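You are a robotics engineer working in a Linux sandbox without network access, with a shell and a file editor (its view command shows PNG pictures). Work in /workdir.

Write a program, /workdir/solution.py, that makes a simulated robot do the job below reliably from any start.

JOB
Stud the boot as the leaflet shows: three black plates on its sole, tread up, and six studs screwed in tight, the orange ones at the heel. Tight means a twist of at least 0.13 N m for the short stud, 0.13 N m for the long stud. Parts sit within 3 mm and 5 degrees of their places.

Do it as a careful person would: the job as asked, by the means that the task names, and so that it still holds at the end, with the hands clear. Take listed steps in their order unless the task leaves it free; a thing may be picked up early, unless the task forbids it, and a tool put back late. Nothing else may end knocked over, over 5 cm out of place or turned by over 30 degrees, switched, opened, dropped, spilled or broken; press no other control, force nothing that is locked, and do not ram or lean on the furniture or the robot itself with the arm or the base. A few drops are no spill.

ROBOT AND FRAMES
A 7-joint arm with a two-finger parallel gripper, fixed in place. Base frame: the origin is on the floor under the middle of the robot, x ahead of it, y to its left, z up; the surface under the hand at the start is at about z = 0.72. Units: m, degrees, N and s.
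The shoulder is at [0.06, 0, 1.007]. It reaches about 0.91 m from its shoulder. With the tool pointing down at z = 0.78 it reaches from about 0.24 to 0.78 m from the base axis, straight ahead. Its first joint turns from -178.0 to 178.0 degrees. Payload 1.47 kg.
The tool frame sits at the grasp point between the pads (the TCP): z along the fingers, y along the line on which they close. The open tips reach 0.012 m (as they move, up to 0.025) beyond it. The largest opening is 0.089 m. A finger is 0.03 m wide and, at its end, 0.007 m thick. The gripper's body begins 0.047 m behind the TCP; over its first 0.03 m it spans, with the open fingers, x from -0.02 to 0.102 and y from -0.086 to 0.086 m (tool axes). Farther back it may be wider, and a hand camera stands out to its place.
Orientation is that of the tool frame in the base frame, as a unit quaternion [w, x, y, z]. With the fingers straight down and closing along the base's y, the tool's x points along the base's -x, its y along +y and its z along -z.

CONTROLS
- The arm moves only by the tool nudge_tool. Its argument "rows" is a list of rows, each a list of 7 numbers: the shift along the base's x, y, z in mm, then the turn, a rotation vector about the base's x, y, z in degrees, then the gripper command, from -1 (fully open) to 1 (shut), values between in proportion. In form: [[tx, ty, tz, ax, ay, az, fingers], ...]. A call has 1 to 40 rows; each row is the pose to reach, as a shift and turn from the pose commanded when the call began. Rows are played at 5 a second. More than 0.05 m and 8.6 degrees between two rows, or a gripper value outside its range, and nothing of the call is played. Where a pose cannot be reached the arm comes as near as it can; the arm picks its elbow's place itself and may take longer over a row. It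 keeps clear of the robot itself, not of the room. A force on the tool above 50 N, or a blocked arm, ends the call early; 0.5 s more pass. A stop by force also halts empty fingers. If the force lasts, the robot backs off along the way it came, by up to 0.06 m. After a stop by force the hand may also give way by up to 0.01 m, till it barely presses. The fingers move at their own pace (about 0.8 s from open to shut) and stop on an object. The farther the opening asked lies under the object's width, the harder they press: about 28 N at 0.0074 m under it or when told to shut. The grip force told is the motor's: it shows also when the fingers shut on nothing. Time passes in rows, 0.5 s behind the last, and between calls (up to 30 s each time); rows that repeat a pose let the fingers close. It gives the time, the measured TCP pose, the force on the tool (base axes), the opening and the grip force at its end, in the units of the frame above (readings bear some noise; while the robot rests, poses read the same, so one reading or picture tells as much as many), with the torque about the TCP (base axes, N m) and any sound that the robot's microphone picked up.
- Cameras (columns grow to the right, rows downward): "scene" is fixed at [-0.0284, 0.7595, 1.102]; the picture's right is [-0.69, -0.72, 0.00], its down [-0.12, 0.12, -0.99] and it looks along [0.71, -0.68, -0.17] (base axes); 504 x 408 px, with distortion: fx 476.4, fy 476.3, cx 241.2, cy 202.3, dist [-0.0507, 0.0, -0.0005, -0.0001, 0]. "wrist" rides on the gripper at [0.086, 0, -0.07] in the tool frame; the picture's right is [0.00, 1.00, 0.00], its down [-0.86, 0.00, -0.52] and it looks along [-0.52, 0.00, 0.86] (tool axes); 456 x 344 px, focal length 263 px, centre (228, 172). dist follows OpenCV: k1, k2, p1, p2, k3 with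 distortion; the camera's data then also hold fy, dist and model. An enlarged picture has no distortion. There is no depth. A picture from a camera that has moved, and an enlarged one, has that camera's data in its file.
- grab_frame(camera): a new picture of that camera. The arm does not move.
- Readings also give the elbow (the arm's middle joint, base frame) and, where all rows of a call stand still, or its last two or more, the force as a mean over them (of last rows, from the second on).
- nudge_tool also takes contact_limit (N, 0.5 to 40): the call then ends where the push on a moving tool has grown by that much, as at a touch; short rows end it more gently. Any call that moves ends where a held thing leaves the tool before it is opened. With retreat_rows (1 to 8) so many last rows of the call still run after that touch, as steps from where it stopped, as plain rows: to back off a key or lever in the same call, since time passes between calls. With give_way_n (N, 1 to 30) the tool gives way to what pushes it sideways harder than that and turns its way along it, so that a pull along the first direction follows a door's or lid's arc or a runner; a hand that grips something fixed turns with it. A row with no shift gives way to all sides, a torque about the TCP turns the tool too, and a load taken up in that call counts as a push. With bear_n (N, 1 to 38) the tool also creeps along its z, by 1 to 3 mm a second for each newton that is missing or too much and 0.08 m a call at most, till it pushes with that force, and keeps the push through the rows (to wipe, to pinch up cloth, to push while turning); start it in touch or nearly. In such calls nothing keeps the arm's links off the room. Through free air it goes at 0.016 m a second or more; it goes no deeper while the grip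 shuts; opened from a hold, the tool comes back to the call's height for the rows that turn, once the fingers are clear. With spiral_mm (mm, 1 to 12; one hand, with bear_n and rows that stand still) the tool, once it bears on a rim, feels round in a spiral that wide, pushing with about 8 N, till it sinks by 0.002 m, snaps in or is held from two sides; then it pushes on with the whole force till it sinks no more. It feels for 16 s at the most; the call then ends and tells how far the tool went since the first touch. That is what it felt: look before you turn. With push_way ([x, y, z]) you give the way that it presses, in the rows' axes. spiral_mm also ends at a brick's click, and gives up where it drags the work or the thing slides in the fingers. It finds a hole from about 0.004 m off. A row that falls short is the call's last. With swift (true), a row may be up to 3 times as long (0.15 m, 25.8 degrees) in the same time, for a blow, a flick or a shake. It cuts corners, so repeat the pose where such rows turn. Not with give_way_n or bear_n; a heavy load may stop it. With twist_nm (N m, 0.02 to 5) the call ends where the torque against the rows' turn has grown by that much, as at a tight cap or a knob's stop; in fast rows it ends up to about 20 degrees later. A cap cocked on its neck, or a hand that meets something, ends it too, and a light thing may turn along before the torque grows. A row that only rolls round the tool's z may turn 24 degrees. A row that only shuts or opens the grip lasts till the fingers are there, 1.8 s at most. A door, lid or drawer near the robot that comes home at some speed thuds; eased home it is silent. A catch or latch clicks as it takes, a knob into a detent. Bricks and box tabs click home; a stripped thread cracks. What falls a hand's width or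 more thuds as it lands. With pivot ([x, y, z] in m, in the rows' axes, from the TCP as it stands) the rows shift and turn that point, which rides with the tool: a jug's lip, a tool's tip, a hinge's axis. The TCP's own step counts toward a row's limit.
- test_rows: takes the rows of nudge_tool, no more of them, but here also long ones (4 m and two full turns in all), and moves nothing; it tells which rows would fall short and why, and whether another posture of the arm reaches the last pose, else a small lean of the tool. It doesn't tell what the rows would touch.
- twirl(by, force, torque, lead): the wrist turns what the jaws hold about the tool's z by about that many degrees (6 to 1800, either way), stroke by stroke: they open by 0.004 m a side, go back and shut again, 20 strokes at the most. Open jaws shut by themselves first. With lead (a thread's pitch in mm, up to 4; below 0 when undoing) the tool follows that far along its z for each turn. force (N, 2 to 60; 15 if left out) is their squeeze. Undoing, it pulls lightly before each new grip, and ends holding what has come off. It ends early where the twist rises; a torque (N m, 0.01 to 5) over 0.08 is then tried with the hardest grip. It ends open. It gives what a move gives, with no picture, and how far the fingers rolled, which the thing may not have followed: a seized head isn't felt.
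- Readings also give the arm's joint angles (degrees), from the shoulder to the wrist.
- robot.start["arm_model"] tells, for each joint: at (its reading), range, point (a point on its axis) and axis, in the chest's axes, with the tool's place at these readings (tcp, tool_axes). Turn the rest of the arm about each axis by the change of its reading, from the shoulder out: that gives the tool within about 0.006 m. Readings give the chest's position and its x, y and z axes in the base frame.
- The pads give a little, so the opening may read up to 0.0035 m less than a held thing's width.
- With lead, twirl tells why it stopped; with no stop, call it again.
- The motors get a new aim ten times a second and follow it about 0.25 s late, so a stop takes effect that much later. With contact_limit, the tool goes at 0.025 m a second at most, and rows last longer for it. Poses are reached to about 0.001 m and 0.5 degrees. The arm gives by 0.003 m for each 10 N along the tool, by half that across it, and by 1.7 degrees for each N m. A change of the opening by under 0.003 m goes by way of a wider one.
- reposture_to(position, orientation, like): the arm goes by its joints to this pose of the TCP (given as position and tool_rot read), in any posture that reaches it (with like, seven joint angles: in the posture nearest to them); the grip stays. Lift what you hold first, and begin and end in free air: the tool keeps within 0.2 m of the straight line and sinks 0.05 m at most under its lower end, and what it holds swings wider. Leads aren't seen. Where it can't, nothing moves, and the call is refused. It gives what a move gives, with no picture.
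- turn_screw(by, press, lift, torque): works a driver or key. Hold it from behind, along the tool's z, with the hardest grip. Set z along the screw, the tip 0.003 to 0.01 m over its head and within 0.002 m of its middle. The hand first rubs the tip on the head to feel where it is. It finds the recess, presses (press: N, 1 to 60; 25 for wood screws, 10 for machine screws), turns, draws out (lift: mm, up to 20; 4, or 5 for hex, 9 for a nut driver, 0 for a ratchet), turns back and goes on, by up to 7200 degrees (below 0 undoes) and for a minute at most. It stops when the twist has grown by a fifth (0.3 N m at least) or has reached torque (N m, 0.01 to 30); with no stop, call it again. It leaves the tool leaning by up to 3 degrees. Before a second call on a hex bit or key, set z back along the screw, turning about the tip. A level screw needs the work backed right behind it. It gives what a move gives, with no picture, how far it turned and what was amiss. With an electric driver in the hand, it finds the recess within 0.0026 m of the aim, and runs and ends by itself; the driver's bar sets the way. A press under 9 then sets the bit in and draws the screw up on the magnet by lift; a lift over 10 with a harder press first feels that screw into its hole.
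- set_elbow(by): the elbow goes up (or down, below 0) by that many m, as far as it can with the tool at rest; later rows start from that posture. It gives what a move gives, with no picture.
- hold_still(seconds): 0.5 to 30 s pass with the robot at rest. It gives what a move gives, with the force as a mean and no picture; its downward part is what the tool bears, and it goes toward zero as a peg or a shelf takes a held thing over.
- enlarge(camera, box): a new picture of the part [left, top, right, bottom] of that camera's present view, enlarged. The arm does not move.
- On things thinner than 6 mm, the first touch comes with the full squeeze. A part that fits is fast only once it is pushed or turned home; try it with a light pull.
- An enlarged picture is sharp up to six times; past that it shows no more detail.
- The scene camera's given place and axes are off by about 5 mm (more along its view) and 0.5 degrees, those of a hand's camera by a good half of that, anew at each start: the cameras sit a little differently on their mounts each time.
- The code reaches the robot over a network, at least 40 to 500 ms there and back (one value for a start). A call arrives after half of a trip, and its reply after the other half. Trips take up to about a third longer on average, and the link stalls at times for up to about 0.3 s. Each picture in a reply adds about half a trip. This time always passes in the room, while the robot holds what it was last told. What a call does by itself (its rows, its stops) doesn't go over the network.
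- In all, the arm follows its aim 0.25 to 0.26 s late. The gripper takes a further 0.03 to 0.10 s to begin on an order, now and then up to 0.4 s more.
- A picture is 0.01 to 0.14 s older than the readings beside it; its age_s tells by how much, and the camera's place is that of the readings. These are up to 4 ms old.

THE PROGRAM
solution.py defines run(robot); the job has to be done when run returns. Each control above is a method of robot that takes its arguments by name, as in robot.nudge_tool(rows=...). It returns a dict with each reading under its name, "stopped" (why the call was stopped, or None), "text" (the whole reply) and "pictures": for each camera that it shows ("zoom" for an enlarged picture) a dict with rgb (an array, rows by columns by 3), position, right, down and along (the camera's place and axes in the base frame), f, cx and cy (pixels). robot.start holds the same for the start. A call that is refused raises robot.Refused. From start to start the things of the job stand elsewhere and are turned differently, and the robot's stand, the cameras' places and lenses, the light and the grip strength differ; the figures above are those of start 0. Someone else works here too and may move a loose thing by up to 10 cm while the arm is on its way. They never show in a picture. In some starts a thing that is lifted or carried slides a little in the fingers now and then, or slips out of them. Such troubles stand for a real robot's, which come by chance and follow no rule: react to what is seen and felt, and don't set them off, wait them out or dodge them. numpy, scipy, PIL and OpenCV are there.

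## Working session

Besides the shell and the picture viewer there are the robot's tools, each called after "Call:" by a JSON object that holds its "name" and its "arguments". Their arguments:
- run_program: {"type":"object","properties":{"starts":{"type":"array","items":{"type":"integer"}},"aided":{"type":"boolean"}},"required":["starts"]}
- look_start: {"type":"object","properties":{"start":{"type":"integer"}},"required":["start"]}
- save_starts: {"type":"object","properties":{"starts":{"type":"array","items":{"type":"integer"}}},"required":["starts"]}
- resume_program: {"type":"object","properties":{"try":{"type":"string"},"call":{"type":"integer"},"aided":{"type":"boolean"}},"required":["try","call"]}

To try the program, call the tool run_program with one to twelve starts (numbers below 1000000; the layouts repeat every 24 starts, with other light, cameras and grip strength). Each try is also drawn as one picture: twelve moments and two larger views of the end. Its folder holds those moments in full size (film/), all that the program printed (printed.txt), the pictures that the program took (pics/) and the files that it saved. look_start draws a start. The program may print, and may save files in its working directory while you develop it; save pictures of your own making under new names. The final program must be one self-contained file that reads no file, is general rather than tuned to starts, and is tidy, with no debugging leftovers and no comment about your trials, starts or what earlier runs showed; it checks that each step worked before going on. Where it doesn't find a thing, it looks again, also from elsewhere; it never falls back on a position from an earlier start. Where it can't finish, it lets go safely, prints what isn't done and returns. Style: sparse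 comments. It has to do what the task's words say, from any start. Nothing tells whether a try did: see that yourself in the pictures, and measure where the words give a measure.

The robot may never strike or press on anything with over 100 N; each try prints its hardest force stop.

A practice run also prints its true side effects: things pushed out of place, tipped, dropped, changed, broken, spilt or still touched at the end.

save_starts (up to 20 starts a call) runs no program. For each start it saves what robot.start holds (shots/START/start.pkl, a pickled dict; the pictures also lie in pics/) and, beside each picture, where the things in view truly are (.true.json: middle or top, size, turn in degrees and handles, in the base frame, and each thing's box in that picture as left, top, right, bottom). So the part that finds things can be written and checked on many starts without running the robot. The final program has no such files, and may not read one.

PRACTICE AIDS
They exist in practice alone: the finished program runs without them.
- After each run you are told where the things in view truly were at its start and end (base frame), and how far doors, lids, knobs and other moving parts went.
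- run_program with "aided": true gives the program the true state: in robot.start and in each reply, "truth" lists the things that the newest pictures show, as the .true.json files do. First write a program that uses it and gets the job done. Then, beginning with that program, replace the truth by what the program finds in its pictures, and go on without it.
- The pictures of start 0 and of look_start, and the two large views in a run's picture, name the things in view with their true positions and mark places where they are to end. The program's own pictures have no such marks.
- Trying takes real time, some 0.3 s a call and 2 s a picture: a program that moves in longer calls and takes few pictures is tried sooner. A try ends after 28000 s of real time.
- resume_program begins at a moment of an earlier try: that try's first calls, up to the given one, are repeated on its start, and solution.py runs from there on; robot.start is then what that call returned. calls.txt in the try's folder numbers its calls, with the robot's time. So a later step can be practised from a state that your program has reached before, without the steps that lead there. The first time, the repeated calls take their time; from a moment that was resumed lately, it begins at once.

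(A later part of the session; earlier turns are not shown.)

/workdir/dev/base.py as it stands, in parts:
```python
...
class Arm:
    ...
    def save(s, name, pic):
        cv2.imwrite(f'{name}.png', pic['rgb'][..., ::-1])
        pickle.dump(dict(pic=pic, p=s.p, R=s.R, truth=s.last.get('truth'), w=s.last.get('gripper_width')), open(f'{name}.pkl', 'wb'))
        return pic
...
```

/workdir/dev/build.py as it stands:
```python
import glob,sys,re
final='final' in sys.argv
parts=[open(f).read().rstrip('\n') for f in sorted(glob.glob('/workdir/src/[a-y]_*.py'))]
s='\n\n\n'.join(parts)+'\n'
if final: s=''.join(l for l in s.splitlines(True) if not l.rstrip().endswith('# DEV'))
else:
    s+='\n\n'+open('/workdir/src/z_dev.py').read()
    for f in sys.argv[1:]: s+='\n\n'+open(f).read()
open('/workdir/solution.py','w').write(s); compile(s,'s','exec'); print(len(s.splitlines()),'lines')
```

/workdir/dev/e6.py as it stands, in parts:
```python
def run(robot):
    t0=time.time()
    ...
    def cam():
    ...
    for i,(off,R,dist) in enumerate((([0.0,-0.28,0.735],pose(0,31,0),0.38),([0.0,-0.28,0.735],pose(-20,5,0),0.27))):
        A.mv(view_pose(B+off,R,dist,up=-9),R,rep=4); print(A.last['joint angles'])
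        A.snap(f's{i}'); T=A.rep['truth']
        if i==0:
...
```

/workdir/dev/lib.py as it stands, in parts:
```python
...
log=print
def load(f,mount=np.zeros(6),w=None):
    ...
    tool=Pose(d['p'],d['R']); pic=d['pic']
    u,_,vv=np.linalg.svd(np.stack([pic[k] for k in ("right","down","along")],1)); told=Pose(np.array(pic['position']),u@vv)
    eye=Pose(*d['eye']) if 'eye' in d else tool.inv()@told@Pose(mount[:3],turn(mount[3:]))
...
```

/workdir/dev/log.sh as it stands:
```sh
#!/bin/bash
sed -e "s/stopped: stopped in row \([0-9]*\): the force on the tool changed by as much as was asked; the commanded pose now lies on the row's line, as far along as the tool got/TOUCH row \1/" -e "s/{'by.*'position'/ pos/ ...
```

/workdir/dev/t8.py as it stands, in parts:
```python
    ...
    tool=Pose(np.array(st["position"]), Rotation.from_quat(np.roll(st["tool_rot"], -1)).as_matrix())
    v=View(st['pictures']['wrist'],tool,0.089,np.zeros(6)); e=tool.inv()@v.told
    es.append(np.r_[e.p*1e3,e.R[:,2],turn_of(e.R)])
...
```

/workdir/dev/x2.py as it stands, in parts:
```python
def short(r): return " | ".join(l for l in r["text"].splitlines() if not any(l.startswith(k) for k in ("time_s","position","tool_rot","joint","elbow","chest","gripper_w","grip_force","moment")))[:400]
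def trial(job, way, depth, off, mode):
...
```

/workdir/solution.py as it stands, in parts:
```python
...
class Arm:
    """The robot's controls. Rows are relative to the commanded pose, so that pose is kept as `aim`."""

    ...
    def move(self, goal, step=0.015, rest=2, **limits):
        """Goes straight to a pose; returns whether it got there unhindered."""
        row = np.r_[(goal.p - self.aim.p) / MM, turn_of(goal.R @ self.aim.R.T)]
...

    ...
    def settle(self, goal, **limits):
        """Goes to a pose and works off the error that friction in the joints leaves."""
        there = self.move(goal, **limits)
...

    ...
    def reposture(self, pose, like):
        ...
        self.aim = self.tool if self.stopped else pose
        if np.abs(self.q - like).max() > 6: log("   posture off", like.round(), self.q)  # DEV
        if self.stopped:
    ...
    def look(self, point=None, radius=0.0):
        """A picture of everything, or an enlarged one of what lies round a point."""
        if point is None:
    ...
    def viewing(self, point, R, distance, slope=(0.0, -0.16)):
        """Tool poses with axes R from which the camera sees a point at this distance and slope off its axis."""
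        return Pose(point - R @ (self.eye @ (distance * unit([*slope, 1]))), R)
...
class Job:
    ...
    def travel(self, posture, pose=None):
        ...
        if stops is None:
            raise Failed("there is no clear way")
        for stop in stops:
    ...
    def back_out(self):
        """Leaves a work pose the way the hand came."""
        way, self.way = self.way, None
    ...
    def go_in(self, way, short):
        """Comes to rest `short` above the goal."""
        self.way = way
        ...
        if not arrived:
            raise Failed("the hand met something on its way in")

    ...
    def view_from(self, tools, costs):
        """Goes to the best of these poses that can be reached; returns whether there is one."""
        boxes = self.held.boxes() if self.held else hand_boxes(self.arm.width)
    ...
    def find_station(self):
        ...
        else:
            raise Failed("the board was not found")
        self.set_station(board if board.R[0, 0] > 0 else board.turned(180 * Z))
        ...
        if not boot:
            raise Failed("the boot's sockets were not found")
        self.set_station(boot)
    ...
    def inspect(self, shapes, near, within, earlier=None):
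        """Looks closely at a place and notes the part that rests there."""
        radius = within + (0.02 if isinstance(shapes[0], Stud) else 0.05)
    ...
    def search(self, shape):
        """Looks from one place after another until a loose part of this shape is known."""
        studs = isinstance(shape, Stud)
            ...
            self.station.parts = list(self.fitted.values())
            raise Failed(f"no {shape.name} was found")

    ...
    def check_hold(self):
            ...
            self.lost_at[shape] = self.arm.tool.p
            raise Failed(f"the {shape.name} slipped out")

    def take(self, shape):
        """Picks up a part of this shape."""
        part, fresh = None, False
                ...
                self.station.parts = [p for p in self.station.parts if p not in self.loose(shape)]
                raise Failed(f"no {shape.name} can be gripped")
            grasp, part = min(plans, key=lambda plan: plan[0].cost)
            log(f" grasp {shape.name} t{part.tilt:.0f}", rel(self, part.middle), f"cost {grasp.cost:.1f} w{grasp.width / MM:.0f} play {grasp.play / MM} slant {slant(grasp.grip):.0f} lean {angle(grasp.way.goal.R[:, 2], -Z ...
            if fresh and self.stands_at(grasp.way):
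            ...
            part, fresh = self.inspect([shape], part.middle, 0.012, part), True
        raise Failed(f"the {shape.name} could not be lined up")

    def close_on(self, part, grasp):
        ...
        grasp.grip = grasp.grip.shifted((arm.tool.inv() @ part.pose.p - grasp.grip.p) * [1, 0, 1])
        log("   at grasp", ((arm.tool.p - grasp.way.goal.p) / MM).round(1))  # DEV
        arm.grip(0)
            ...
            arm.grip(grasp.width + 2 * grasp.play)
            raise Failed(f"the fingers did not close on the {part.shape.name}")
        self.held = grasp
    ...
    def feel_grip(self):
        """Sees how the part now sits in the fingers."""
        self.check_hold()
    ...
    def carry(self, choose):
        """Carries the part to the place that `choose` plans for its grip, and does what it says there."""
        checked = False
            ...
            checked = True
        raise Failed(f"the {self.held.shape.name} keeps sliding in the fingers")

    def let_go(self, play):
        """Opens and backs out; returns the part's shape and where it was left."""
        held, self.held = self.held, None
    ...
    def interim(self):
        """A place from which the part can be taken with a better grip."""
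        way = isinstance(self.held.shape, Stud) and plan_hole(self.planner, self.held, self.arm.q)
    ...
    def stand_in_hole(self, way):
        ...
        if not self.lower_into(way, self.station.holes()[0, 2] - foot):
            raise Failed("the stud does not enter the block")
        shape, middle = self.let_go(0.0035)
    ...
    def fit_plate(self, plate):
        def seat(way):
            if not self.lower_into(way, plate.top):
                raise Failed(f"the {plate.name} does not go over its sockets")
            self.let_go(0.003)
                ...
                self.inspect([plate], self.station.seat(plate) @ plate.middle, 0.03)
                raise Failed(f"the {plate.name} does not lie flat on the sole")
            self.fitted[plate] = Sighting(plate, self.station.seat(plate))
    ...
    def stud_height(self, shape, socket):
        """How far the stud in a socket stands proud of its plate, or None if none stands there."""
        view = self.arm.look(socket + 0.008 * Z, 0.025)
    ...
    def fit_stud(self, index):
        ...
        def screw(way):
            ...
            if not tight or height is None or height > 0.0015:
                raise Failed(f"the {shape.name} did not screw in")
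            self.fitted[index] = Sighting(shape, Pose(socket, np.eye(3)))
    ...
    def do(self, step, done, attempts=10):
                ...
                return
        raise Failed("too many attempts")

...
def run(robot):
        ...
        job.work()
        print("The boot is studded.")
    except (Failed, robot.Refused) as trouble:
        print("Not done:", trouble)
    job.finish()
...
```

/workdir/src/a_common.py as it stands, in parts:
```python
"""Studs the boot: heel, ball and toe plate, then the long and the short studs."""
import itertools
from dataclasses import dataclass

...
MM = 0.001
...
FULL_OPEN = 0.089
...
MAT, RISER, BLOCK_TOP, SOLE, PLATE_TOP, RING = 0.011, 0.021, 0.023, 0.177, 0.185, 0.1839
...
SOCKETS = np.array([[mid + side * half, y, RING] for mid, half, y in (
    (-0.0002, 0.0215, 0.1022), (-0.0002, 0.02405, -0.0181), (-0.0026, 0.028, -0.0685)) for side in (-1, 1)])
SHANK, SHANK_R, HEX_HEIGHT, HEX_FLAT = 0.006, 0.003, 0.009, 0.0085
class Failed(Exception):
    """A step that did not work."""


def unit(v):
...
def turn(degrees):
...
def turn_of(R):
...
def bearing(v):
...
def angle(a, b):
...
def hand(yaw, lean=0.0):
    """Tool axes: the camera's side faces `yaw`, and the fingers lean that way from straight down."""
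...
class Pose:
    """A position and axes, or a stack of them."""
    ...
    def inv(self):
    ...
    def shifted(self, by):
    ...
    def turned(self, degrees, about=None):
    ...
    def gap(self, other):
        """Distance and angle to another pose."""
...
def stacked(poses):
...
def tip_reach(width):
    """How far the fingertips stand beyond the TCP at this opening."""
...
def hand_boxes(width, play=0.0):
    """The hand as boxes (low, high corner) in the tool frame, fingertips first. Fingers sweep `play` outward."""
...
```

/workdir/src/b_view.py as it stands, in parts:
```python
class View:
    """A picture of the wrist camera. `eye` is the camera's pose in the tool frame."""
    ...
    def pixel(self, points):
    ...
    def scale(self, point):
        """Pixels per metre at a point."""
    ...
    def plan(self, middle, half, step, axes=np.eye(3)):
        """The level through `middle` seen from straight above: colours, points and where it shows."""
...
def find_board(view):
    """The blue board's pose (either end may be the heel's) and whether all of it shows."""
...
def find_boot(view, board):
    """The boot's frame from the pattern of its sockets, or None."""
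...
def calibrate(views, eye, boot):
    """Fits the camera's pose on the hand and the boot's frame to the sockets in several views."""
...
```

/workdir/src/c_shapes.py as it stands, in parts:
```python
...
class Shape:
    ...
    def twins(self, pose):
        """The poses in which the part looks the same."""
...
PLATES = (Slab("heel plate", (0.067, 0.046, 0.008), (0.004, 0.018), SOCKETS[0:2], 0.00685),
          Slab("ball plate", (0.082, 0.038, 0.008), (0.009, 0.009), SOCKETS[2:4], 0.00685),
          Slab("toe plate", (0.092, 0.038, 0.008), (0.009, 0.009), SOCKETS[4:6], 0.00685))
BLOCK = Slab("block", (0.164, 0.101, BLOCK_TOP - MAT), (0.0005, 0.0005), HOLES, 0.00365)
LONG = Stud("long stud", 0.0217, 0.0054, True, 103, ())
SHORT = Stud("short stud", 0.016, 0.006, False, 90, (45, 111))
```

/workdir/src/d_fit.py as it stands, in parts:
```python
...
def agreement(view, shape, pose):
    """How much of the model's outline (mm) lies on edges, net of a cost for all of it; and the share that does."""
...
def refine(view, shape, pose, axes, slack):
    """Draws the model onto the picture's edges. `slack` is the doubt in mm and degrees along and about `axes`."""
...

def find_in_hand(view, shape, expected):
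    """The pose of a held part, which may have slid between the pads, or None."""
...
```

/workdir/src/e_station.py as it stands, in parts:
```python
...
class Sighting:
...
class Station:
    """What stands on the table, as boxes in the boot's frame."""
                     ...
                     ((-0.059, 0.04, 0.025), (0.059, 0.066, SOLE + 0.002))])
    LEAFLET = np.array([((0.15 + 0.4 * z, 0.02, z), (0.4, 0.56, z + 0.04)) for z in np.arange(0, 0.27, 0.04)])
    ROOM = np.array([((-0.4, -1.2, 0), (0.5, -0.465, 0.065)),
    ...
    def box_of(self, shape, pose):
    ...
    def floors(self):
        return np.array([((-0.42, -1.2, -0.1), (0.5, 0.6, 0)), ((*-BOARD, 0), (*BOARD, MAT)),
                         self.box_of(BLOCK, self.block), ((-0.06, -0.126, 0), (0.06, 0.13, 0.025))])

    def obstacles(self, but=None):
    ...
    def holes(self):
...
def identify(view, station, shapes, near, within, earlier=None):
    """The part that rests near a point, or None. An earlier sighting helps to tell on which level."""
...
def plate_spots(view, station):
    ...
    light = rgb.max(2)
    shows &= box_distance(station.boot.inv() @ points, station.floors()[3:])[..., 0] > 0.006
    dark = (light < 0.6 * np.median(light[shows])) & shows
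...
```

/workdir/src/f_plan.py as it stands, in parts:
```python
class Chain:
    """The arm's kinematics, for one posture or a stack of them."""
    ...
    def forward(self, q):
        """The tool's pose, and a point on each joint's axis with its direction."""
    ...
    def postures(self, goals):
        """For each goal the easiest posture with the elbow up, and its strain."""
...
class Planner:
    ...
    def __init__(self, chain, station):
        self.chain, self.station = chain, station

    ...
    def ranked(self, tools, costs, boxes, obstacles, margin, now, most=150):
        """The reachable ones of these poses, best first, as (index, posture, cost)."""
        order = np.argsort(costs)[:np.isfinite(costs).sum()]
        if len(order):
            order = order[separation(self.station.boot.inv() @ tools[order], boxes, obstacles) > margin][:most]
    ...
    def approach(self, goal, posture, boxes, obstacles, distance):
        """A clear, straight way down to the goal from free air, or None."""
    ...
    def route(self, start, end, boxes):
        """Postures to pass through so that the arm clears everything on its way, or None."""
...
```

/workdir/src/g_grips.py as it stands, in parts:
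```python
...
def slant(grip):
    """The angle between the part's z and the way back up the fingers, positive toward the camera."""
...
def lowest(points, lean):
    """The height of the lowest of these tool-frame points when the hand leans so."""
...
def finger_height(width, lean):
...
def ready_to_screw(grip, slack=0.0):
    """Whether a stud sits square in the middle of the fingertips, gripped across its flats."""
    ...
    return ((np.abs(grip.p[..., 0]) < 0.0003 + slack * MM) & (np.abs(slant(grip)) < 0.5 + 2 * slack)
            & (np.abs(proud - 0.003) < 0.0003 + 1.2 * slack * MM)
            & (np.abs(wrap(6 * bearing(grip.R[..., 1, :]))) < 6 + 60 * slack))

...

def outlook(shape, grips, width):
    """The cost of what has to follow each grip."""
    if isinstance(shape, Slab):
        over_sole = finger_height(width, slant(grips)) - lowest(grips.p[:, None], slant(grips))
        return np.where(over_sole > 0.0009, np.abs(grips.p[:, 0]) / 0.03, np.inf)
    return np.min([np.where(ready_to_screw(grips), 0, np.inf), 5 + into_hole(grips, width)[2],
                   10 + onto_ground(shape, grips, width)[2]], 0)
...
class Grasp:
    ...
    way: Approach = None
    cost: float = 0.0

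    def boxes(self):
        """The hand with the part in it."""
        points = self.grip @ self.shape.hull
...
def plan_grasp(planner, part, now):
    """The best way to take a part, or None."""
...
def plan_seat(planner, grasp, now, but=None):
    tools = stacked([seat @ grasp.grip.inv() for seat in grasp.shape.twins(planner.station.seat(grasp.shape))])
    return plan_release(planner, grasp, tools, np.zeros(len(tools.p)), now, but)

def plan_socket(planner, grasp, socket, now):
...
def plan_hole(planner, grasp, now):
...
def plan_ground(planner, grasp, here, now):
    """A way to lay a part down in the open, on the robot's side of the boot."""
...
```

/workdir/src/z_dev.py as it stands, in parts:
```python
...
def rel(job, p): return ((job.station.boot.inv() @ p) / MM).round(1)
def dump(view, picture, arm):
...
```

```bash
cd /workdir; cp -r src dev/src_v1; python3 - <<'EOF'
import re
def sub(f, a, b):
    s = open(f).read(); assert s.count(a) == 1, (f, a, s.count(a)); open(f, 'w').write(s.replace(a, b))

# ---- in-hand fit
s = open('src/d_fit.py').read()
s = s[:s.index('def find_in_hand')] + '''def find_in_hand(view, shape, expected, downs):
    """The pose of a held part, or None. It may have slid between the pads in one of the directions `downs`."""
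    stud, middle, side = isinstance(shape, Stud), expected @ shape.middle, view.tool.R[:, 1]
    across = unit(np.cross(side, middle - view.camera.p))
    axes = np.stack([across, side, np.cross(across, side)], 1)
    rolled = [expected.turned(expected.R[:, 2] * roll) for roll in ((0, -30, -15, 15) if stud else (0,))]
    depth, spin = (0.05, 5) if stud else (2, 1)

    def score(pose):
        return agreement(view, shape, pose)[0]

    def best_of(tips, shifts, tip_slack):
        starts = [start.turned(side * tip, middle).shifted(across * shift * MM)
                  for start in rolled for tip in tips for shift in shifts]
        slack = [3, 0.3, depth, 0.7, tip_slack, spin]
        fit = max((refine(view, shape, start, axes, slack) for start in sorted(starts, key=score)[-3:]), key=score)
        return fit if stud else refine(view, shape, fit, axes, slack)

    square, tipped = best_of([0], np.arange(-6, 6.1, 0.5), 1.5), best_of(range(-24, 25, 8), range(-10, 11), 6)
    pose = tipped if score(tipped) > 1.15 * score(square) + 3 else square
    if agreement(view, shape, pose)[1] < 0.5:
        return None
    if stud:
        # A stud is too small to show its distance: a clear shift is a slide downward, a slight one is sideways.
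        seen = (pose @ shape.middle - middle) @ across
        way = max((down - side * (down @ side) for down in downs), key=lambda down: seen * down @ across)
        if abs(seen) < 0.0007 or np.sign(seen) * way @ across < 0.3:
            way = view.tool.R[:, 0]
        pose = pose.shifted(seen * (way / (way @ across) - across))
    return pose
'''
open('src/d_fit.py', 'w').write(s)

# ---- station: risers
sub('src/e_station.py', '''    LEAFLET = np.array([((0.15''', '''    LAST = np.array([((-0.06, -0.126, 0), (0.06, 0.13, 0.025))])
    RISERS = np.array([((x - 0.013, y - 0.025, 0), (x + 0.013, y + 0.025, RISER))
                       for x, y in ((-0.075, 0.24), (0.005, 0.2445), (0.085, 0.238))])
    LEAFLET = np.array([((0.15''')
sub('src/e_station.py', '''self.box_of(BLOCK, self.block), ((-0.06, -0.126, 0), (0.06, 0.13, 0.025))])''',
 '''self.box_of(BLOCK, self.block), *self.LAST, *self.RISERS])''')
sub('src/e_station.py', 'station.floors()[3:])', 'station.LAST)')

# ---- planner: failed goals
sub('src/f_plan.py', 'self.chain, self.station = chain, station', 'self.chain, self.station, self.failed = chain, station, []')
sub('src/f_plan.py', '''        order = np.argsort(costs)[:np.isfinite(costs).sum()]
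''', '''        for pose in self.failed:
            alike = (np.linalg.norm(tools.p - pose.p, axis=1) < 0.015) & ((tools.R * pose.R).sum((1, 2)) > 2.9)
            costs = costs + 3 * alike
        order = np.argsort(costs)[:np.isfinite(costs).sum()]
''')

# ---- grips
sub('src/g_grips.py', '''            & (np.abs(proud - 0.003) < 0.0003 + 1.2 * slack * MM)
''', '''            & (proud > (0.7 - slack) * MM) & (proud < (2.3 + 3.2 * slack) * MM)
''')
sub('src/g_grips.py', '''        over_sole = finger_height(width, slant(grips)) - lowest(grips.p[:, None], slant(grips))
        return np.where(over_sole > 0.0009, np.abs(grips.p[:, 0]) / 0.03, np.inf)
''', '''        short = short_of_sole(grips, width)
        return np.where(short < 0.003, np.abs(grips.p[:, 0]) / 0.03 + np.abs(short - 0.0022) / 0.003, np.inf)
''')
sub('src/g_grips.py', '''def outlook(shape''', '''def short_of_sole(grip, width):
    """How far a plate is still above the sole when the fingertips can go no lower."""
    return (lowest(grip.p[..., None, :], slant(grip)) - finger_height(width, slant(grip)) + 0.0008).clip(0)


def outlook(shape''')
sub('src/g_grips.py', '''    tools = stacked([seat @ grasp.grip.inv() for seat in grasp.shape.twins(planner.station.seat(grasp.shape))])
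''', '''    seat = planner.station.seat(grasp.shape).shifted(short_of_sole(grasp.grip, grasp.width) * Z)
    tools = stacked([twin @ grasp.grip.inv() for twin in grasp.shape.twins(seat)])
''')
sub('src/g_grips.py', '''    cost: float = 0.0

''', '''    cost: float = 0.0
    setbacks: int = 0

''')
EOF
cat > src/h_arm.py <<'EOF'
class Arm:
    """The robot's controls. Rows are relative to the commanded pose, so that pose is kept as `aim`."""

    def __init__(self, robot):
        self.robot, self.opening = robot, FULL_OPEN
        self.read(robot.start)
        self.aim, picture = self.tool, robot.start["pictures"]["wrist"]
        u, _, v = np.linalg.svd(np.stack([picture[k] for k in ("right", "down", "along")], 1))
        self.eye = self.tool.inv() @ Pose(np.array(picture["position"]), u @ v)
        self.wide = View(picture, self.tool, self.width, self.eye)

    def read(self, reply):
        self.tool = Pose(np.array(reply["position"]), Rotation.from_quat(np.roll(reply["tool_rot"], -1)).as_matrix())
        self.q, self.width = np.array(reply["joint angles"]), reply["gripper_width"]
        self.stopped = reply["stopped"] or ""
        note(self, reply)  # DEV

    def play(self, rows, **options):
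        fingers = 1 - 2 * float(self.opening) / FULL_OPEN
        self.read(self.robot.nudge_tool(rows=[[*map(float, row), fingers] for row in rows], **options))

    def move(self, goal, step=0.015, rest=2, **limits):
        """Goes straight to a pose; returns whether it got there unhindered."""
        row = np.r_[(goal.p - self.aim.p) / MM, turn_of(goal.R @ self.aim.R.T)]
        distance, degrees = self.aim.gap(goal)
        count = int(np.clip(np.ceil(max(distance / step, degrees / 6)), 1, 36))
        self.play([row * min(k / count, 1) for k in range(1, count + rest + 1)], **limits)
        there = not self.stopped and self.tool.gap(goal)[0] < 0.005
        self.aim = goal if there else self.tool
        return there

    def shift(self, by, **options):
        return self.move(self.aim.shifted(by), **options)

    def settle(self, goal, **limits):
        """Goes to a pose and works off the error that friction in the joints leaves."""
        there = self.move(goal, **limits)
        for _ in range(3):
            distance, degrees = self.tool.gap(goal)
            if not there or (distance < 0.0006 and degrees < 0.5):
                break
            there = self.move(self.aim.turned(0.6 * turn_of(goal.R @ self.tool.R.T))
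                              .shifted(0.6 * (goal.p - self.tool.p)), rest=1, **limits)
        log("   settle", ((self.tool.p - goal.p) / MM).round(1), round(self.tool.gap(goal)[1], 2))  # DEV
        return there

    def feel_round(self, push):
        """Bears down and feels in a spiral for the way in."""
        self.play(np.zeros((3, 6)), bear_n=push, spiral_mm=2.5, push_way=[0, 0, -1])
        self.aim = self.tool

    def grip(self, opening):
        self.opening = min(opening, FULL_OPEN)
        self.move(self.aim)

    def reposture(self, pose, like):
        """Goes by the joints; returns whether the robot found a way."""
        quaternion = np.roll(Rotation.from_matrix(pose.R).as_quat(), 1)
        try:
            self.read(self.robot.reposture_to(position=pose.p.tolist(), orientation=quaternion.tolist(),
                                              like=like.tolist()))
        except self.robot.Refused:
            log("   REFUSED", self.q.round(), like.round())  # DEV
            return False
        self.aim = self.tool if self.stopped else pose
        if np.abs(self.q - like).max() > 10: log("   posture off", like.round(), self.q)  # DEV
        return not self.stopped

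    def twirl(self, **options):
        self.read(self.robot.twirl(**options))
        log("   twirl", options["by"], [self.reply.get(k) for k in ("fingers rolled", "strokes", "position", "moment", "gripper_width")])  # DEV
        self.aim, self.opening = self.tool, self.width

    def look(self, point=None, radius=0.0):
        """A picture of everything, or an enlarged one of what lies round a point."""
        if point is None:
            picture = self.robot.grab_frame(camera="wrist")["pictures"]["wrist"]
        else:
            wide = self.wide
            wide.camera = self.tool @ self.eye
            size = wide.size * np.clip(2 * radius * wide.scale(point) / wide.size[1], 1 / 6, 1)
            corner = np.clip(wide.pixel(point) - size / 2, 0, wide.size - size)
            box = np.r_[corner, corner + size].round().astype(int).tolist()
            picture = self.robot.enlarge(camera="wrist", box=box)["pictures"]["zoom"]
        view = View(picture, self.tool, self.width, self.eye)
        dump(view, picture, self)  # DEV
        return view

    def viewing(self, point, R, distance, slope=(0.0, -0.16)):
        """Tool poses with axes R from which the camera sees a point at this distance and slope off its axis."""
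        return Pose(point - R @ (self.eye @ (distance * unit([*slope, 1]))), R)
EOF
cat > src/i_job.py <<'EOF'
TIGHT = 0.2
PITCH = 1.0
VANTAGES = np.array([[x, y, MAT] for x, y in (
    (-0.02, -0.28), (-0.16, -0.26), (-0.02, 0.26), (-0.2, 0.0), (0.14, -0.05), (-0.2, 0.28), (0.1, -0.33))])
# Views of the sockets: yaw, lean, distance, and the slope at which the camera sees them.
SOCKET_VIEWS = ((0, 25, 0.19, (0, -0.16)), (0, 31, 0.26, (0.3, -0.3)), (0, 31, 0.26, (-0.3, -0.3)),
                (0, 0, 0.18, (0, -0.16)), (95, 0, 0.2, (0, -0.25)), (45, 15, 0.2, (0, -0.25)),
                (-45, 15, 0.2, (0, -0.25)), (-95, 0, 0.2, (0, -0.25)))


class Job:
    def __init__(self, robot):
        self.arm, self.chain, self.refused = Arm(robot), Chain(robot.start), robot.Refused
        self.station = self.planner = self.held = self.way = self.down = None
        self.calibrated, self.fitted, self.lost_at = False, {}, {}

    # Getting about

    def boxes(self):
        return self.held.boxes() if self.held else hand_boxes(self.arm.width)

    def travel(self, posture, pose):
        """Goes through free air to a pose; where there is no way, it first draws farther back."""
        arm = self.arm
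        self.back_out()
        for _ in range(3):
            for stop in self.planner.route(arm.q, posture, self.boxes()) or ():
                there = arm.reposture(pose if stop is posture else self.chain.forward(stop)[0], stop)
                self.check_hold()
                if not there:
                    break
                if stop is posture:
                    arm.move(pose, rest=1)
                    return
            away = self.planner.approach(arm.tool, arm.q, self.boxes(), self.station.obstacles(), 0.07)
            log("   no way", arm.q.round(), posture.round(), bool(away))  # DEV
            arm.move(away.standoff if away else arm.aim.shifted(0.03 * Z), contact_limit=8)
        raise Failed("there is no clear way")

    def travel_to(self, way):
        self.planner.failed.append(way.goal)
        self.travel(way.posture, way.standoff)
        self.planner.failed.pop()

    def back_out(self):
        """Leaves a work pose the way the hand came."""
        way, self.way = self.way, None
        if way:
            self.arm.shift(max(way.above.p[2] - self.arm.tool.p[2], 0.004) * Z, step=0.006, rest=0)
            self.arm.move(way.standoff)

    def come_near(self, way):
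        self.way = way
        if self.arm.aim.gap(way.standoff)[0] > 0.002:
            self.arm.move(way.standoff, rest=0)
        return self.arm.move(way.above, rest=0, contact_limit=8)

    def go_in(self, way, short):
        """Comes to rest `short` above the goal."""
        arrived = self.come_near(way) and self.arm.settle(way.goal.shifted(short * Z), contact_limit=5)
        self.check_hold()
        if not arrived:
            self.planner.failed.append(way.goal)
            raise Failed("the hand met something on its way in")

    def stands_at(self, way):
        distance, degrees = self.arm.tool.gap(way.standoff)
        return distance < 0.025 and degrees < 12

    def view_from(self, tools, costs):
        """Goes to the best of these poses that can be reached; returns whether there is one."""
        options = self.planner.ranked(tools, costs, self.boxes(), self.station.obstacles(), 0.015, self.arm.q)
        for k, posture, _ in options[:2]:
            with contextlib.suppress(Failed):
                self.travel(posture, tools[k])
                return True
        return False

    def look_down_at(self, point, distance):
        yaw, lean = np.array(list(itertools.product((0, -25, 25), (31, 40, 50, 60))), float).T
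        tools = self.arm.viewing(point, hand(bearing(point) / 2 + yaw, lean), distance)
        return self.view_from(tools, np.abs(yaw) / 20 + lean / 8)

    # Finding things

    def set_station(self, boot):
        self.station = Station(boot)
        self.planner = Planner(self.chain, self.station)

    def find_station(self):
        for x, y, z in ((0.4, 0.08, 1.2), (0.36, -0.1, 1.24), (0.36, 0.26, 1.24), (0.28, 0.08, 1.28)):
            pose = Pose(np.array([[x, y, z]]), hand(np.zeros(1), 40))
            self.arm.reposture(pose[0], self.chain.postures(pose)[0][0])
            self.arm.move(self.arm.aim, rest=1)
            board, whole = find_board(self.arm.look())
            if whole:
                break
        else:
            raise Failed("the board was not found")
        self.set_station(board if board.R[0, 0] > 0 else board.turned(180 * Z))
        middle, boot = board.p + RING * Z, None
        for distance in (0.28, 0.22, 0.34):
            if not boot and self.look_down_at(middle, distance):
                boot = find_boot(self.arm.look(middle, 0.11), self.station.boot)
        if not boot:
            raise Failed("the boot's sockets were not found")
        self.set_station(boot)
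        middle, views = (boot @ SOCKETS).mean(0), []
        for yaw, lean, distance, slope in SOCKET_VIEWS:
            if self.view_from(self.arm.viewing(middle, hand([yaw], lean), distance, slope), np.zeros(1)):
                views.append(self.arm.look(middle, 0.115 if abs(yaw) > 30 else 0.09))
        self.arm.eye, boot = calibrate(views, self.arm.eye, boot)
        log("boot", boot.p.round(4), bearing(boot.R[:, 0]).round(2), len(views))  # DEV
        self.set_station(boot)
        self.measure_block()
        self.calibrated = True

    def measure_block(self):
        block = self.station.block
        if self.look_down_at(block.p, 0.22):
            view = self.arm.look(block.p, 0.1)
            pose = refine(view, BLOCK, block, np.eye(3), [2, 2, 0.1, 0.1, 0.1, 1])
            log("block", ((pose.p - block.p) / MM).round(1), np.round(agreement(view, BLOCK, pose), 2))  # DEV
            if agreement(view, BLOCK, pose)[1] > 0.6:
                self.station.block = pose

    def loose(self, shape):
        return [part for part in self.station.parts if part.shape is shape and part not in self.fitted.values()]

    def inspect(self, shapes, near, within, earlier=None):
        """Looks closely at a place and notes the part that rests there."""
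        radius = within + (0.02 if isinstance(shapes[0], Stud) else 0.05)
        seen = identify(self.arm.look(near, radius), self.station, shapes, near, within, earlier)
        log("  inspect", rel(self, near), seen and (seen.shape.name, round(seen.tilt), rel(self, seen.middle), round(bearing(seen.pose.R[:, 0]))))  # DEV
        if earlier:
            self.station.parts.remove(earlier)
        if seen and not any(part.shape is seen.shape and np.linalg.norm(part.middle - seen.middle) < 0.012
                            for part in self.station.parts):
            self.station.parts.append(seen)
            return seen
        return None

    def search(self, shape):
        """Looks from one place after another until a loose part of this shape is known."""
        studs = isinstance(shape, Stud)
        shapes, total, spots, size = ((LONG, SHORT), 6, stud_spots, 0.018) if studs else (PLATES, 3, plate_spots, 0.025)
        places = self.station.boot @ VANTAGES
        likely = self.lost_at.pop(shape, places[0 if studs else 2])
        self.back_out()
        self.arm.grip(FULL_OPEN)

        def known():
            return [part for part in self.station.parts if part.shape in shapes]

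        for visit, place in enumerate(sorted(places, key=lambda p: np.linalg.norm(p - likely))):
            if self.look_down_at(place, 0.38):
                for spot in spots(self.arm.look(), self.station)[:12]:
                    if len(known()) < total and all(np.linalg.norm(spot - p.middle) > size for p in known()):
                        self.inspect(shapes, spot, size)
            if self.loose(shape) and (visit or len(known()) >= total):
                return
        if self.look_down_at(self.station.boot @ (SOLE * Z), 0.25):
            for x, y in itertools.product((-0.025, 0.025), np.arange(-0.125, 0.13, 0.05)):
                if not self.loose(shape):
                    self.inspect([shape], self.station.boot @ np.array([x, y, PLATE_TOP + 0.005]), 0.028)
        if not self.loose(shape):
            self.station.parts = list(self.fitted.values())
            raise Failed(f"no {shape.name} was found", 4)

    # Taking and carrying

    def check_hold(self):
        if self.held and self.arm.width < self.held.width - 0.006:
            shape, self.held = self.held.shape, None
            self.lost_at[shape] = self.arm.tool.p
            raise Failed(f"the {shape.name} slipped out")

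    def take(self, shape):
        """Picks up a part of this shape."""
        part, fresh = None, False
        for _ in range(6):
            if not self.loose(shape):
                self.search(shape)
            plans = [(plan_grasp(self.planner, p, self.arm.q), p) for p in ([part] if part else self.loose(shape))]
            plans = [plan for plan in plans if plan[0]]
            if not plans:
                self.station.parts = [p for p in self.station.parts if p not in self.loose(shape)]
                raise Failed(f"no {shape.name} can be gripped", 3)
            grasp, part = min(plans, key=lambda plan: plan[0].cost)
            log(f" grasp {shape.name} t{part.tilt:.0f}", rel(self, part.middle), f"cost {grasp.cost:.1f} w{grasp.width / MM:.0f} play {grasp.play / MM} slant {slant(grasp.grip):.0f} lean {angle(grasp.way.goal.R[:, 2], -Z):.0f} z {(grasp.grip.p[2] - tip_reach(grasp.width)) / MM:.1f}", grasp.way.posture.round())  # DEV
            if fresh and self.stands_at(grasp.way):
                return self.close_on(part, grasp)
            self.back_out()
            self.arm.grip(grasp.width + 2 * grasp.play)
            self.travel_to(grasp.way)
            self.lost_at[shape] = part.middle
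            part, fresh = self.inspect([shape], part.middle, 0.012, part), True
        raise Failed(f"the {shape.name} could not be lined up", 3)

    def close_on(self, part, grasp):
        arm = self.arm
        if abs(arm.opening - min(grasp.width + 2 * grasp.play, FULL_OPEN)) > MM:
            arm.grip(grasp.width + 2 * grasp.play)
        self.station.parts.remove(part)
        self.go_in(grasp.way, 0.002)
        arm.shift(-0.002 * Z, contact_limit=5)
        grasp.grip = grasp.grip.shifted((arm.tool.inv() @ part.pose.p - grasp.grip.p) * [1, 0, 1])
        arm.grip(0)
        log("   at grasp", ((arm.tool.p - grasp.way.goal.p) / MM).round(1), "width", arm.width)  # DEV
        if abs(arm.width - grasp.width) > 0.004:
            arm.grip(grasp.width + 2 * grasp.play)
            raise Failed(f"the fingers did not close on the {part.shape.name}")
        self.held, self.down = grasp, -arm.tool.R[2]
        self.back_out()
        self.see_grip()

    def see_grip(self):
        """Sees how the part now sits in the fingers."""
        self.check_hold()
        held, tool = self.held, self.arm.tool
        expected = tool @ held.grip
        view = self.arm.look(expected @ held.shape.middle, 0.022 if isinstance(held.shape, Stud) else 0.05)
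        pose = find_in_hand(view, held.shape, expected, (-Z, tool.R @ self.down))
        log("  in hand", pose and (((tool.inv() @ pose).p - held.grip.p) / MM).round(1), pose and turn_of((tool.inv() @ pose).R @ held.grip.R.T).round(1), pose and np.round(agreement(view, held.shape, pose), 2), self.arm.width)  # DEV
        self.down = -tool.R[2]
        if pose:
            held.grip = tool.inv() @ pose
        else:
            held.setbacks += 1

    def carry(self, choose):
        """Carries the part to the place that `choose` plans for its grip, and does what it says there."""
        for tries in range(6):
            action, way = choose() if self.held.setbacks < 3 else self.interim()
            log(" carry", action.__name__, rel(self, way.goal.p), round(angle(way.goal.R[:, 2], -Z)), way.posture.round())  # DEV
            if tries and self.stands_at(way):
                return action(way)
            self.travel_to(way)
            self.see_grip()
        raise Failed(f"the {self.held.shape.name} keeps sliding in the fingers")

    def let_go(self, play):
        """Opens and backs out; returns the part's shape and where it was left."""
        held, self.held = self.held, None
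        middle = self.lost_at[held.shape] = self.arm.tool @ (held.grip @ held.shape.middle)
        self.arm.grip(held.width + 2 * play)
        self.back_out()
        return held.shape, middle

    def lower_into(self, way, depth, push):
        """Lowers the part by `depth` into its place, feeling round if it meets a rim; returns whether it went in."""
        inside = way.goal.p[2] + max(0.35 * depth, 0.001)
        self.go_in(way, depth + 0.0015)
        self.arm.shift(-(depth + 0.002) * Z, step=0.0015, rest=1, contact_limit=push)
        log("   lowered", ((self.arm.tool.p - way.goal.p) / MM).round(1), "of", round(depth / MM, 1))  # DEV
        self.check_hold()
        if self.arm.tool.p[2] > inside:
            self.arm.feel_round(push - 2)
            log("   felt", ((self.arm.tool.p - way.goal.p) / MM).round(1))  # DEV
            self.check_hold()
        return self.arm.tool.p[2] < inside

    # Putting down

    def interim(self):
        """A place from which the part can be taken with a better grip."""
        held = self.held
        way = isinstance(held.shape, Stud) and held.setbacks < 4 and plan_hole(self.planner, held, self.arm.q)
        if way:
            return self.stand_in_hole, way
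        way = plan_ground(self.planner, held, self.arm.tool.p, self.arm.q)
        if way:
            return self.lay_down, way
        raise Failed(f"there is no place for the {held.shape.name}")

    def stand_in_hole(self, way):
        foot = ((way.goal @ self.held.grip) @ self.held.shape.hull)[:, 2].min()
        if not self.lower_into(way, self.station.holes()[0, 2] - foot, 7):
            raise Failed("the stud does not enter the block")
        shape, middle = self.let_go(0.0035)
        self.inspect([shape], middle, 0.015)

    def lay_down(self, way):
        if self.come_near(way):
            self.arm.move(way.goal.shifted(-MM * Z), step=0.0015, contact_limit=3)
        self.check_hold()
        shape, middle = self.let_go(0.005)
        self.inspect([shape], middle, 0.02)

    # The steps

    def seated(self, plate):
        seat = self.station.seat(plate)
        view = self.arm.look(seat.p, 0.05)
        pose = refine(view, plate, seat, np.eye(3), [1.5, 1.5, 1.5, 2, 2, 2])
        distance, degrees = pose.gap(seat)
        log("  seated?", plate.name, ((pose.p - seat.p) / MM).round(1), turn_of(pose.R @ seat.R.T).round(1), np.round(agreement(view, plate, pose), 2))  # DEV
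        return agreement(view, plate, pose)[1] > 0.55 and distance < 0.0025 and degrees < 4

    def note_fitted(self, step, shape, pose):
        self.fitted[step] = Sighting(shape, pose)
        self.station.parts.append(self.fitted[step])

    def fit_plate(self, plate):
        place = self.station.seat(plate)

        def seat(way):
            if not self.lower_into(way, RING - SOLE + MM - short_of_sole(self.held.grip, self.held.width), 10):
                raise Failed(f"the {plate.name} does not go over its sockets")
            self.let_go(0.003)
            if not self.seated(plate):
                self.inspect([plate], place @ plate.middle, 0.03)
                raise Failed(f"the {plate.name} does not lie flat on the sole")
            self.note_fitted(plate, plate, place)

        def choose():
            way = plan_seat(self.planner, self.held, self.arm.q)
            return (seat, way) if way else self.interim()

        if not self.held:
            self.take(plate)
        self.carry(choose)

    def stud_height(self, shape, socket):
        """How far the stud in a socket stands proud of its plate, or None if none stands there."""
        view = self.arm.look(socket + 0.008 * Z, 0.025)

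        def score(pose):
            return agreement(view, shape, pose)[0]

        starts = [Pose(socket + height * MM * Z, turn(roll * Z)) for height in range(8) for roll in range(0, 60, 10)]
        pose = max((refine(view, shape, start, np.eye(3), [0.15, 0.15, 2, 0.5, 0.5, 8])
                    for start in sorted(starts, key=score)[-4:]), key=score)
        log("  stud", ((pose.p - socket) / MM).round(1), np.round(agreement(view, shape, pose), 2))  # DEV
        return pose.p[2] - socket[2] if agreement(view, shape, pose)[1] > 0.5 else None

    def tighten(self, shape, socket):
        """Turns a stud that stands in its socket; returns whether it went home, or None if it is gone."""
        arm, height = self.arm, SHANK
        for _ in range(5):
            arm.twirl(by=900, lead=PITCH, torque=TIGHT)
            tight, before, height = "torque" in arm.stopped, height, self.stud_height(shape, socket)
            if height is None:
                return None
            if tight and height < 0.0015:
                return True
            if tight or height > max(before - 0.0005, 0.0015):
                break
            # The fingertips have to pass over the plate's tread when the stud is down.
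            centred = socket + (max(height, 0.0025) + 0.003 + tip_reach(2 * HEX_FLAT)) * Z
            arm.settle(Pose(centred, hand(bearing(arm.tool.R[:, 0]))), contact_limit=5)
        return False

    def fit_stud(self, index):
        arm, shape = self.arm, LONG if index < 2 else SHORT
        socket = self.station.boot @ (SOCKETS[index] + (PLATE_TOP - RING) * Z)

        def screw(way):
            self.go_in(way, 0.0025)
            arm.shift(-0.005 * Z, step=0.001, rest=1, contact_limit=3)
            log("   touch", ((arm.tool.p - way.goal.p) / MM).round(1))  # DEV
            self.check_hold()
            held, self.held, self.lost_at[shape] = self.held, None, socket
            home = self.tighten(shape, socket)
            if home is False:
                arm.twirl(by=-1800, lead=-PITCH)
                arm.grip(0)
                self.held, held.setbacks = held, 3
            else:
                arm.grip(max(arm.width, 2 * HEX_FLAT + 0.008))
            self.back_out()
            if not home:
                raise Failed(f"the {shape.name} did not screw in", 2)
            self.note_fitted(index, shape, Pose(socket, np.eye(3)))

        def choose():
            way = ready_to_screw(self.held.grip, 1.0) and plan_socket(self.planner, self.held, socket, arm.q)
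            return (screw, way) if way else self.interim()

        if not self.held:
            self.take(shape)
        self.carry(choose)

    def do(self, step, done, patience=24):
        """Repeats a step until it is done; troubles use up the patience."""
        while not done():
            patience -= 1
            try:
                step()
            except (Failed, self.refused) as trouble:
                print("Trouble:", trouble)
                patience -= getattr(trouble, "weight", 1)
                self.back_out()
                if self.held:
                    self.held.setbacks += 1
            if patience <= 0 and not done():
                raise Failed("too many attempts")

    def work(self):
        self.do(self.find_station, lambda: self.calibrated, 6)
        for plate in PLATES:
            self.do(lambda: self.fit_plate(plate), lambda: plate in self.fitted)
        for index in range(len(SOCKETS)):
            self.do(lambda: self.fit_stud(index), lambda: index in self.fitted)

    def finish(self):
        """Leaves the hand empty and clear of the work."""
        with contextlib.suppress(Failed, self.refused):
            if self.held:
                self.held.setbacks = 4
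                self.carry(self.interim)
        if self.held:
            self.arm.shift(-0.4 * Z, contact_limit=4)
            self.let_go(0.005)
            self.arm.shift(0.08 * Z)
        if self.station:
            self.look_down_at(self.station.boot @ (SOLE * Z), 0.3)


def run(robot):
    job = Job(robot)
    try:
        job.work()
        print("The boot is studded.")
    except (Failed, robot.Refused) as trouble:
        print("Not done:", trouble)
    job.finish()
EOF
python3 - <<'EOF'
def sub(f, a, b):
    s = open(f).read(); assert s.count(a) == 1, (f, a, s.count(a)); open(f, 'w').write(s.replace(a, b))
sub('/workdir/src/a_common.py', 'import itertools\n', 'import contextlib\nimport itertools\n')
sub('/workdir/src/a_common.py', '''    """A step that did not work."""
''', '''    """A step that did not work. The weight tells how little a new attempt promises."""

    def __init__(self, what, weight=1):
        super().__init__(what)
        self.weight = weight
''')
open('/workdir/src/z_dev.py','a').write('''def note(arm, reply):
    arm.reply = reply; _ARM[0] = arm
    if arm.stopped: log("   stopped:", arm.stopped[:70].replace("the force on the tool changed by as much as was ask", "TOUCH"), reply.get("ft_force"))
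    if "sound" in reply["text"]: log("   sound:", [l for l in reply["text"].splitlines() if "sound" in l])
    if reply["time_s"] > _CAP[0]: raise SystemExit("dev time cap")
_CAP = [3300]
''')
EOF
cat > dev/t9.py <<'EOF'
exec(open('dev/lib.py').read())
cases=[('012_start0',n,s) for n,s in ((41,LONG),(42,LONG),(56,LONG),(57,LONG),(63,SHORT),(64,SHORT),(68,SHORT),(69,SHORT),(80,SHORT),(95,SHORT),(121,SHORT),(122,SHORT),(127,SHORT))]+[('012_start18',n,LONG) for n in (60,64,65,69)]+[('013_start0',n,LONG) for n in (20,21,30,32,38)]
for run,n,sh in cases:
    v=load(f'runs/{run}/v{n:03d}.pkl'); g=Pose(np.array([0,0,tip_reach(.017)+.003]),np.diag([1.,-1,-1]))
    t=time.time(); p=find_in_hand(v,sh,v.tool@g,[-Z]); 
    print(run,n,p and (((v.tool.inv()@p).p-g.p)*1e3).round(1),p and turn_of((v.tool.inv()@p).R@g.R.T).round(1),p and np.round(agreement(v,sh,p),2),round(time.time()-t,1))
for run,n,sh in [('012_start0',16,PLATES[0]),('012_start0',17,PLATES[0]),('012_start0',20,PLATES[1]),('012_start0',21,PLATES[1]),('012_start0',26,PLATES[1]),('012_start0',30,PLATES[2]),('012_start8',17,PLATES[0]),('012_start8',22,PLATES[1])]:
    v=load(f'runs/{run}/v{n:03d}.pkl'); w=2*sh.half[1]
    for s in (1,-1):
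        g=Pose(np.array([0,0,tip_reach(w)+.0015]),np.diag([1.*s,-s,-1]))
        t=time.time(); p=find_in_hand(v,sh,v.tool@g,[-Z]); 
        print(run,n,p and (((v.tool.inv()@p).p-g.p)*1e3).round(1),p and turn_of((v.tool.inv()@p).R@g.R.T).round(1),p and np.round(agreement(v,sh,p),2),round(time.time()-t,1))
EOF
python3 dev/t9.py; cat dev/t6.py; python3 dev/build.py
```

```text
012_start0 41 [ 0.3  0.1 -0. ] [-0.4 -0.2 30.4] [43.77  0.67] 1.1
012_start0 42 [ 0.4  0.1 -0. ] [-0.3  0.  30.4] [48.17  0.7 ] 1.1
012_start0 56 [ 0.2 -0.1 -0. ] [ 0.1 -0.7 29.6] [53.8  0.7] 1.3
012_start0 57 [ 0.4 -0.  -0. ] [ 0.  -0.3 29.9] [56.18  0.71] 1.4
012_start0 63 [ 0.4 -0.1  0. ] [ 0.3  0.2 29.6] [56.93  0.75] 1.2
012_start0 64 [-0.  -0.1  2.2] [-0.  -0.2 30. ] [48.74  0.69] 1.3
012_start0 68 [-0.5  0.   0. ] [-0.5 -0.1 30.4] [56.49  0.75] 1.2
012_start0 69 [-0.5 -0.   0. ] [-0.5 -0.2 30.4] [53.76  0.72] 1.5
012_start0 80 [-0.1 -0.1  0. ] [ 0.3 -0.  29.6] [52.29  0.72] 1.1
012_start0 95 [-0.2 -0.   0. ] [ 0.3  0.  29.7] [48.07  0.71] 1.0
012_start0 121 [-0.1 -0.   0. ] [ 0.1 -0.1 29.9] [55.17  0.78] 1.1
012_start0 122 [ 0.8 -0.1  0. ] [-0.1 -0.1 30.1] [40.96  0.65] 1.1
012_start0 127 [ 0.2 -0.1  0. ] [-0.2 -0.1 30.2] [40.11  0.65] 1.3
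012_start18 60 [ 0.1 -0.1 -0. ] [ 0.2 -0.5 29.6] [48.46  0.72] 1.2
012_start18 64 [-0.2 -0.1 -0. ] [ 0.3 -0.2 29.6] [52.94  0.72] 1.3
012_start18 65 [-0.2 -0.1 -0. ] [ 0.1 -0.2 29.8] [49.11  0.69] 1.6
012_start18 69 [-0.1 -0.1 -0. ] [ 0.4 -0.4 29.5] [45.87  0.7 ] 1.6
013_start0 20 [-0.3 -0.2  0. ] [-0.2 -0.4 30. ] [49.01  0.7 ] 1.6
013_start0 21 [-0.3 -0.  -0. ] [-1.1 -0.3 30.9] [43.55  0.65] 1.6
013_start0 30 [ 0.5 -0.1 -0. ] [-0.6 -0.1 30.6] [45.78  0.68] 1.5
013_start0 32 [ 0.2 -0.  -0. ] [-0.9  0.  30.9] [40.56  0.64] 1.3
013_start0 38 [-0.3 -0.1 -0. ] [-0.8 -0.4 30.6] [43.56  0.65] 1.6
012_start0 16 [ 1.  -0.2 -0.2] [-0.5 -0.1  0.3] [161.92   0.84] 0.7
012_start0 16 [-0.   0.1  1. ] [ 0.  -0.8 -0.1] [76.9   0.55] 0.6
012_start0 17 [ 1.1 -0.2 -0.4] [-0.6  0.3  0.2] [154.92   0.82] 0.7
012_start0 17 [0.4 0.1 0.4] [-0.3 -0.2  0. ] [67.06  0.52] 0.6
012_start0 20 [-0.5 -0.1  0.5] [ 0.4 -0.4 -0. ] [173.08   0.87] 0.7
012_start0 20 [-0.5 -0.1  0.5] [ 0.4 -0.4 -0. ] [172.58   0.87] 0.6
012_start0 21 [-0.8 -0.   4.4] [-0.1 -0.2 -0. ] [156.61   0.8 ] 0.6
012_start0 21 [-0.8 -0.   4.4] [-0.1 -0.2 -0. ] [156.05   0.8 ] 0.6
012_start0 26 [-0.5 -0.   2.7] [-0.1 -0.6 -0.1] [153.11   0.8 ] 0.7
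012_start0 26 [-0.5 -0.   2.7] [-0.1 -0.6 -0.1] [152.56   0.8 ] 0.6
012_start0 30 [ 0.  -0.1  0.9] [ 0.6 -0.1 -0.1] [182.7    0.86] 0.7
012_start0 30 [ 0.  -0.1  0.9] [ 0.6 -0.1 -0.1] [181.96   0.86] 0.6
012_start8 17 [-0.1 -0.2  3. ] [-0.1  0.  -0.1] [153.62   0.81] 0.7
012_start8 17 [0.1 0.1 2.8] [-0.3  0.2  0.3] [65.92  0.52] 0.6
012_start8 22 [-1.4  0.1  7.4] [ 0.1 -6.9  0.1] [194.9    0.83] 0.7
012_start8 22 [-1.4  0.1  7.4] [ 0.1 -6.9  0.1] [194.13   0.83] 0.6
exec(open('/workdir/dev/lib.py').read())
import json
def layout(s):
    T={}
    for f in glob.glob(f'/workdir/shots/{s}/pics/*.true.json'):
        d=json.load(open(f)); d=d if isinstance(d,list) else d.get('things',d)
        for t in d: T[(t['name'],tuple(np.round(t['centre'],3)))]=t
    T=list(T.values()); B=np.round((np.array([t for t in T if t['name']=='heel plate'][0]['centre'])-[0.005,0.245,0])/0.005)*0.005; B[2]=0.72
    st=Station(Pose(B,np.eye(3)))
    for t in T:
        c=np.array(t['centre'])
        if t['name'].endswith('plate'):
            sh=[p for p in PLATES if p.name==t['name']][0]; st.parts.append(Sighting(sh,sh.resting(c,turn((t['yaw']+90)*Z),0.741)))
        elif t['name'].endswith('stud'):
            sh=LONG if t['name'][0]=='l' else SHORT; tilt=min(sh.tilts,key=lambda a:abs(a-t['tilt']))
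            R=turn((t['yaw']+90*(0<tilt<180))*Z)@turn(tilt*Y)
            lv=min((0.72,0.731,0.737),key=lambda l:abs((sh.resting(c,R,l)@sh.middle)[2]-c[2]))
            st.parts.append(Sighting(sh,sh.resting(c,R,lv)))
    return st,Chain(pickle.load(open(f'/workdir/shots/{s}/start.pkl','rb')))
if __name__=='__main__':
  for s in map(int,sys.argv[1:]):
    st,ch=layout(s); pl=Planner(ch,st); now=np.array([0,-10,0,100,0,80,0.]); print('start',s,st.boot.p)
    for part in list(st.parts):
        t0=time.time(); g=plan_grasp(pl,part,now); t1=time.time()
        head=f'  {part.shape.name:10s} t{part.tilt:3.0f} {((part.middle-st.boot.p)*1000).round().astype(int)}'
        if g is None: print(head,'NO PLAN'); continue
        lean=angle(g.way.goal.R[:,2],-Z); keep=st.parts; st.parts=[p for p in keep if p is not part]
        r0=None
        if isinstance(part.shape,Slab): kind='seat'; w=plan_seat(pl,g,g.way.posture)
        elif ready_to_screw(g.grip): kind='socket'; w=plan_socket(pl,g,st.boot@SOCKETS[5]+0.001*Z,g.way.posture)
        else:
            kind='hole'; w=plan_hole(pl,g,g.way.posture)
            if w is None: kind='ground' if np.isinf(into_hole(g.grip,g.width)[2]) else 'GROUND!'; w=plan_ground(pl,g,part.middle,g.way.posture)
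        r=w and pl.route(g.way.posture,w.posture,g.boxes()); st.parts=keep
        r0=pl.route(now,g.way.posture,hand_boxes(g.width,g.play))
        print(head,f'c{g.cost:4.1f} w{g.width*1000:.0f} play{g.play*1000:.0f} lean{lean:3.0f} slant{slant(g.grip):4.0f}',g.way.posture.round().astype(int),r0 and len(r0),kind,w and (round(angle(w.goal.R[:,2],-Z)),w.posture.round().astype(int)),r and len(r),f'{t1-t0:.1f}s {time.time()-t1:.1f}s')
1559 lines
```

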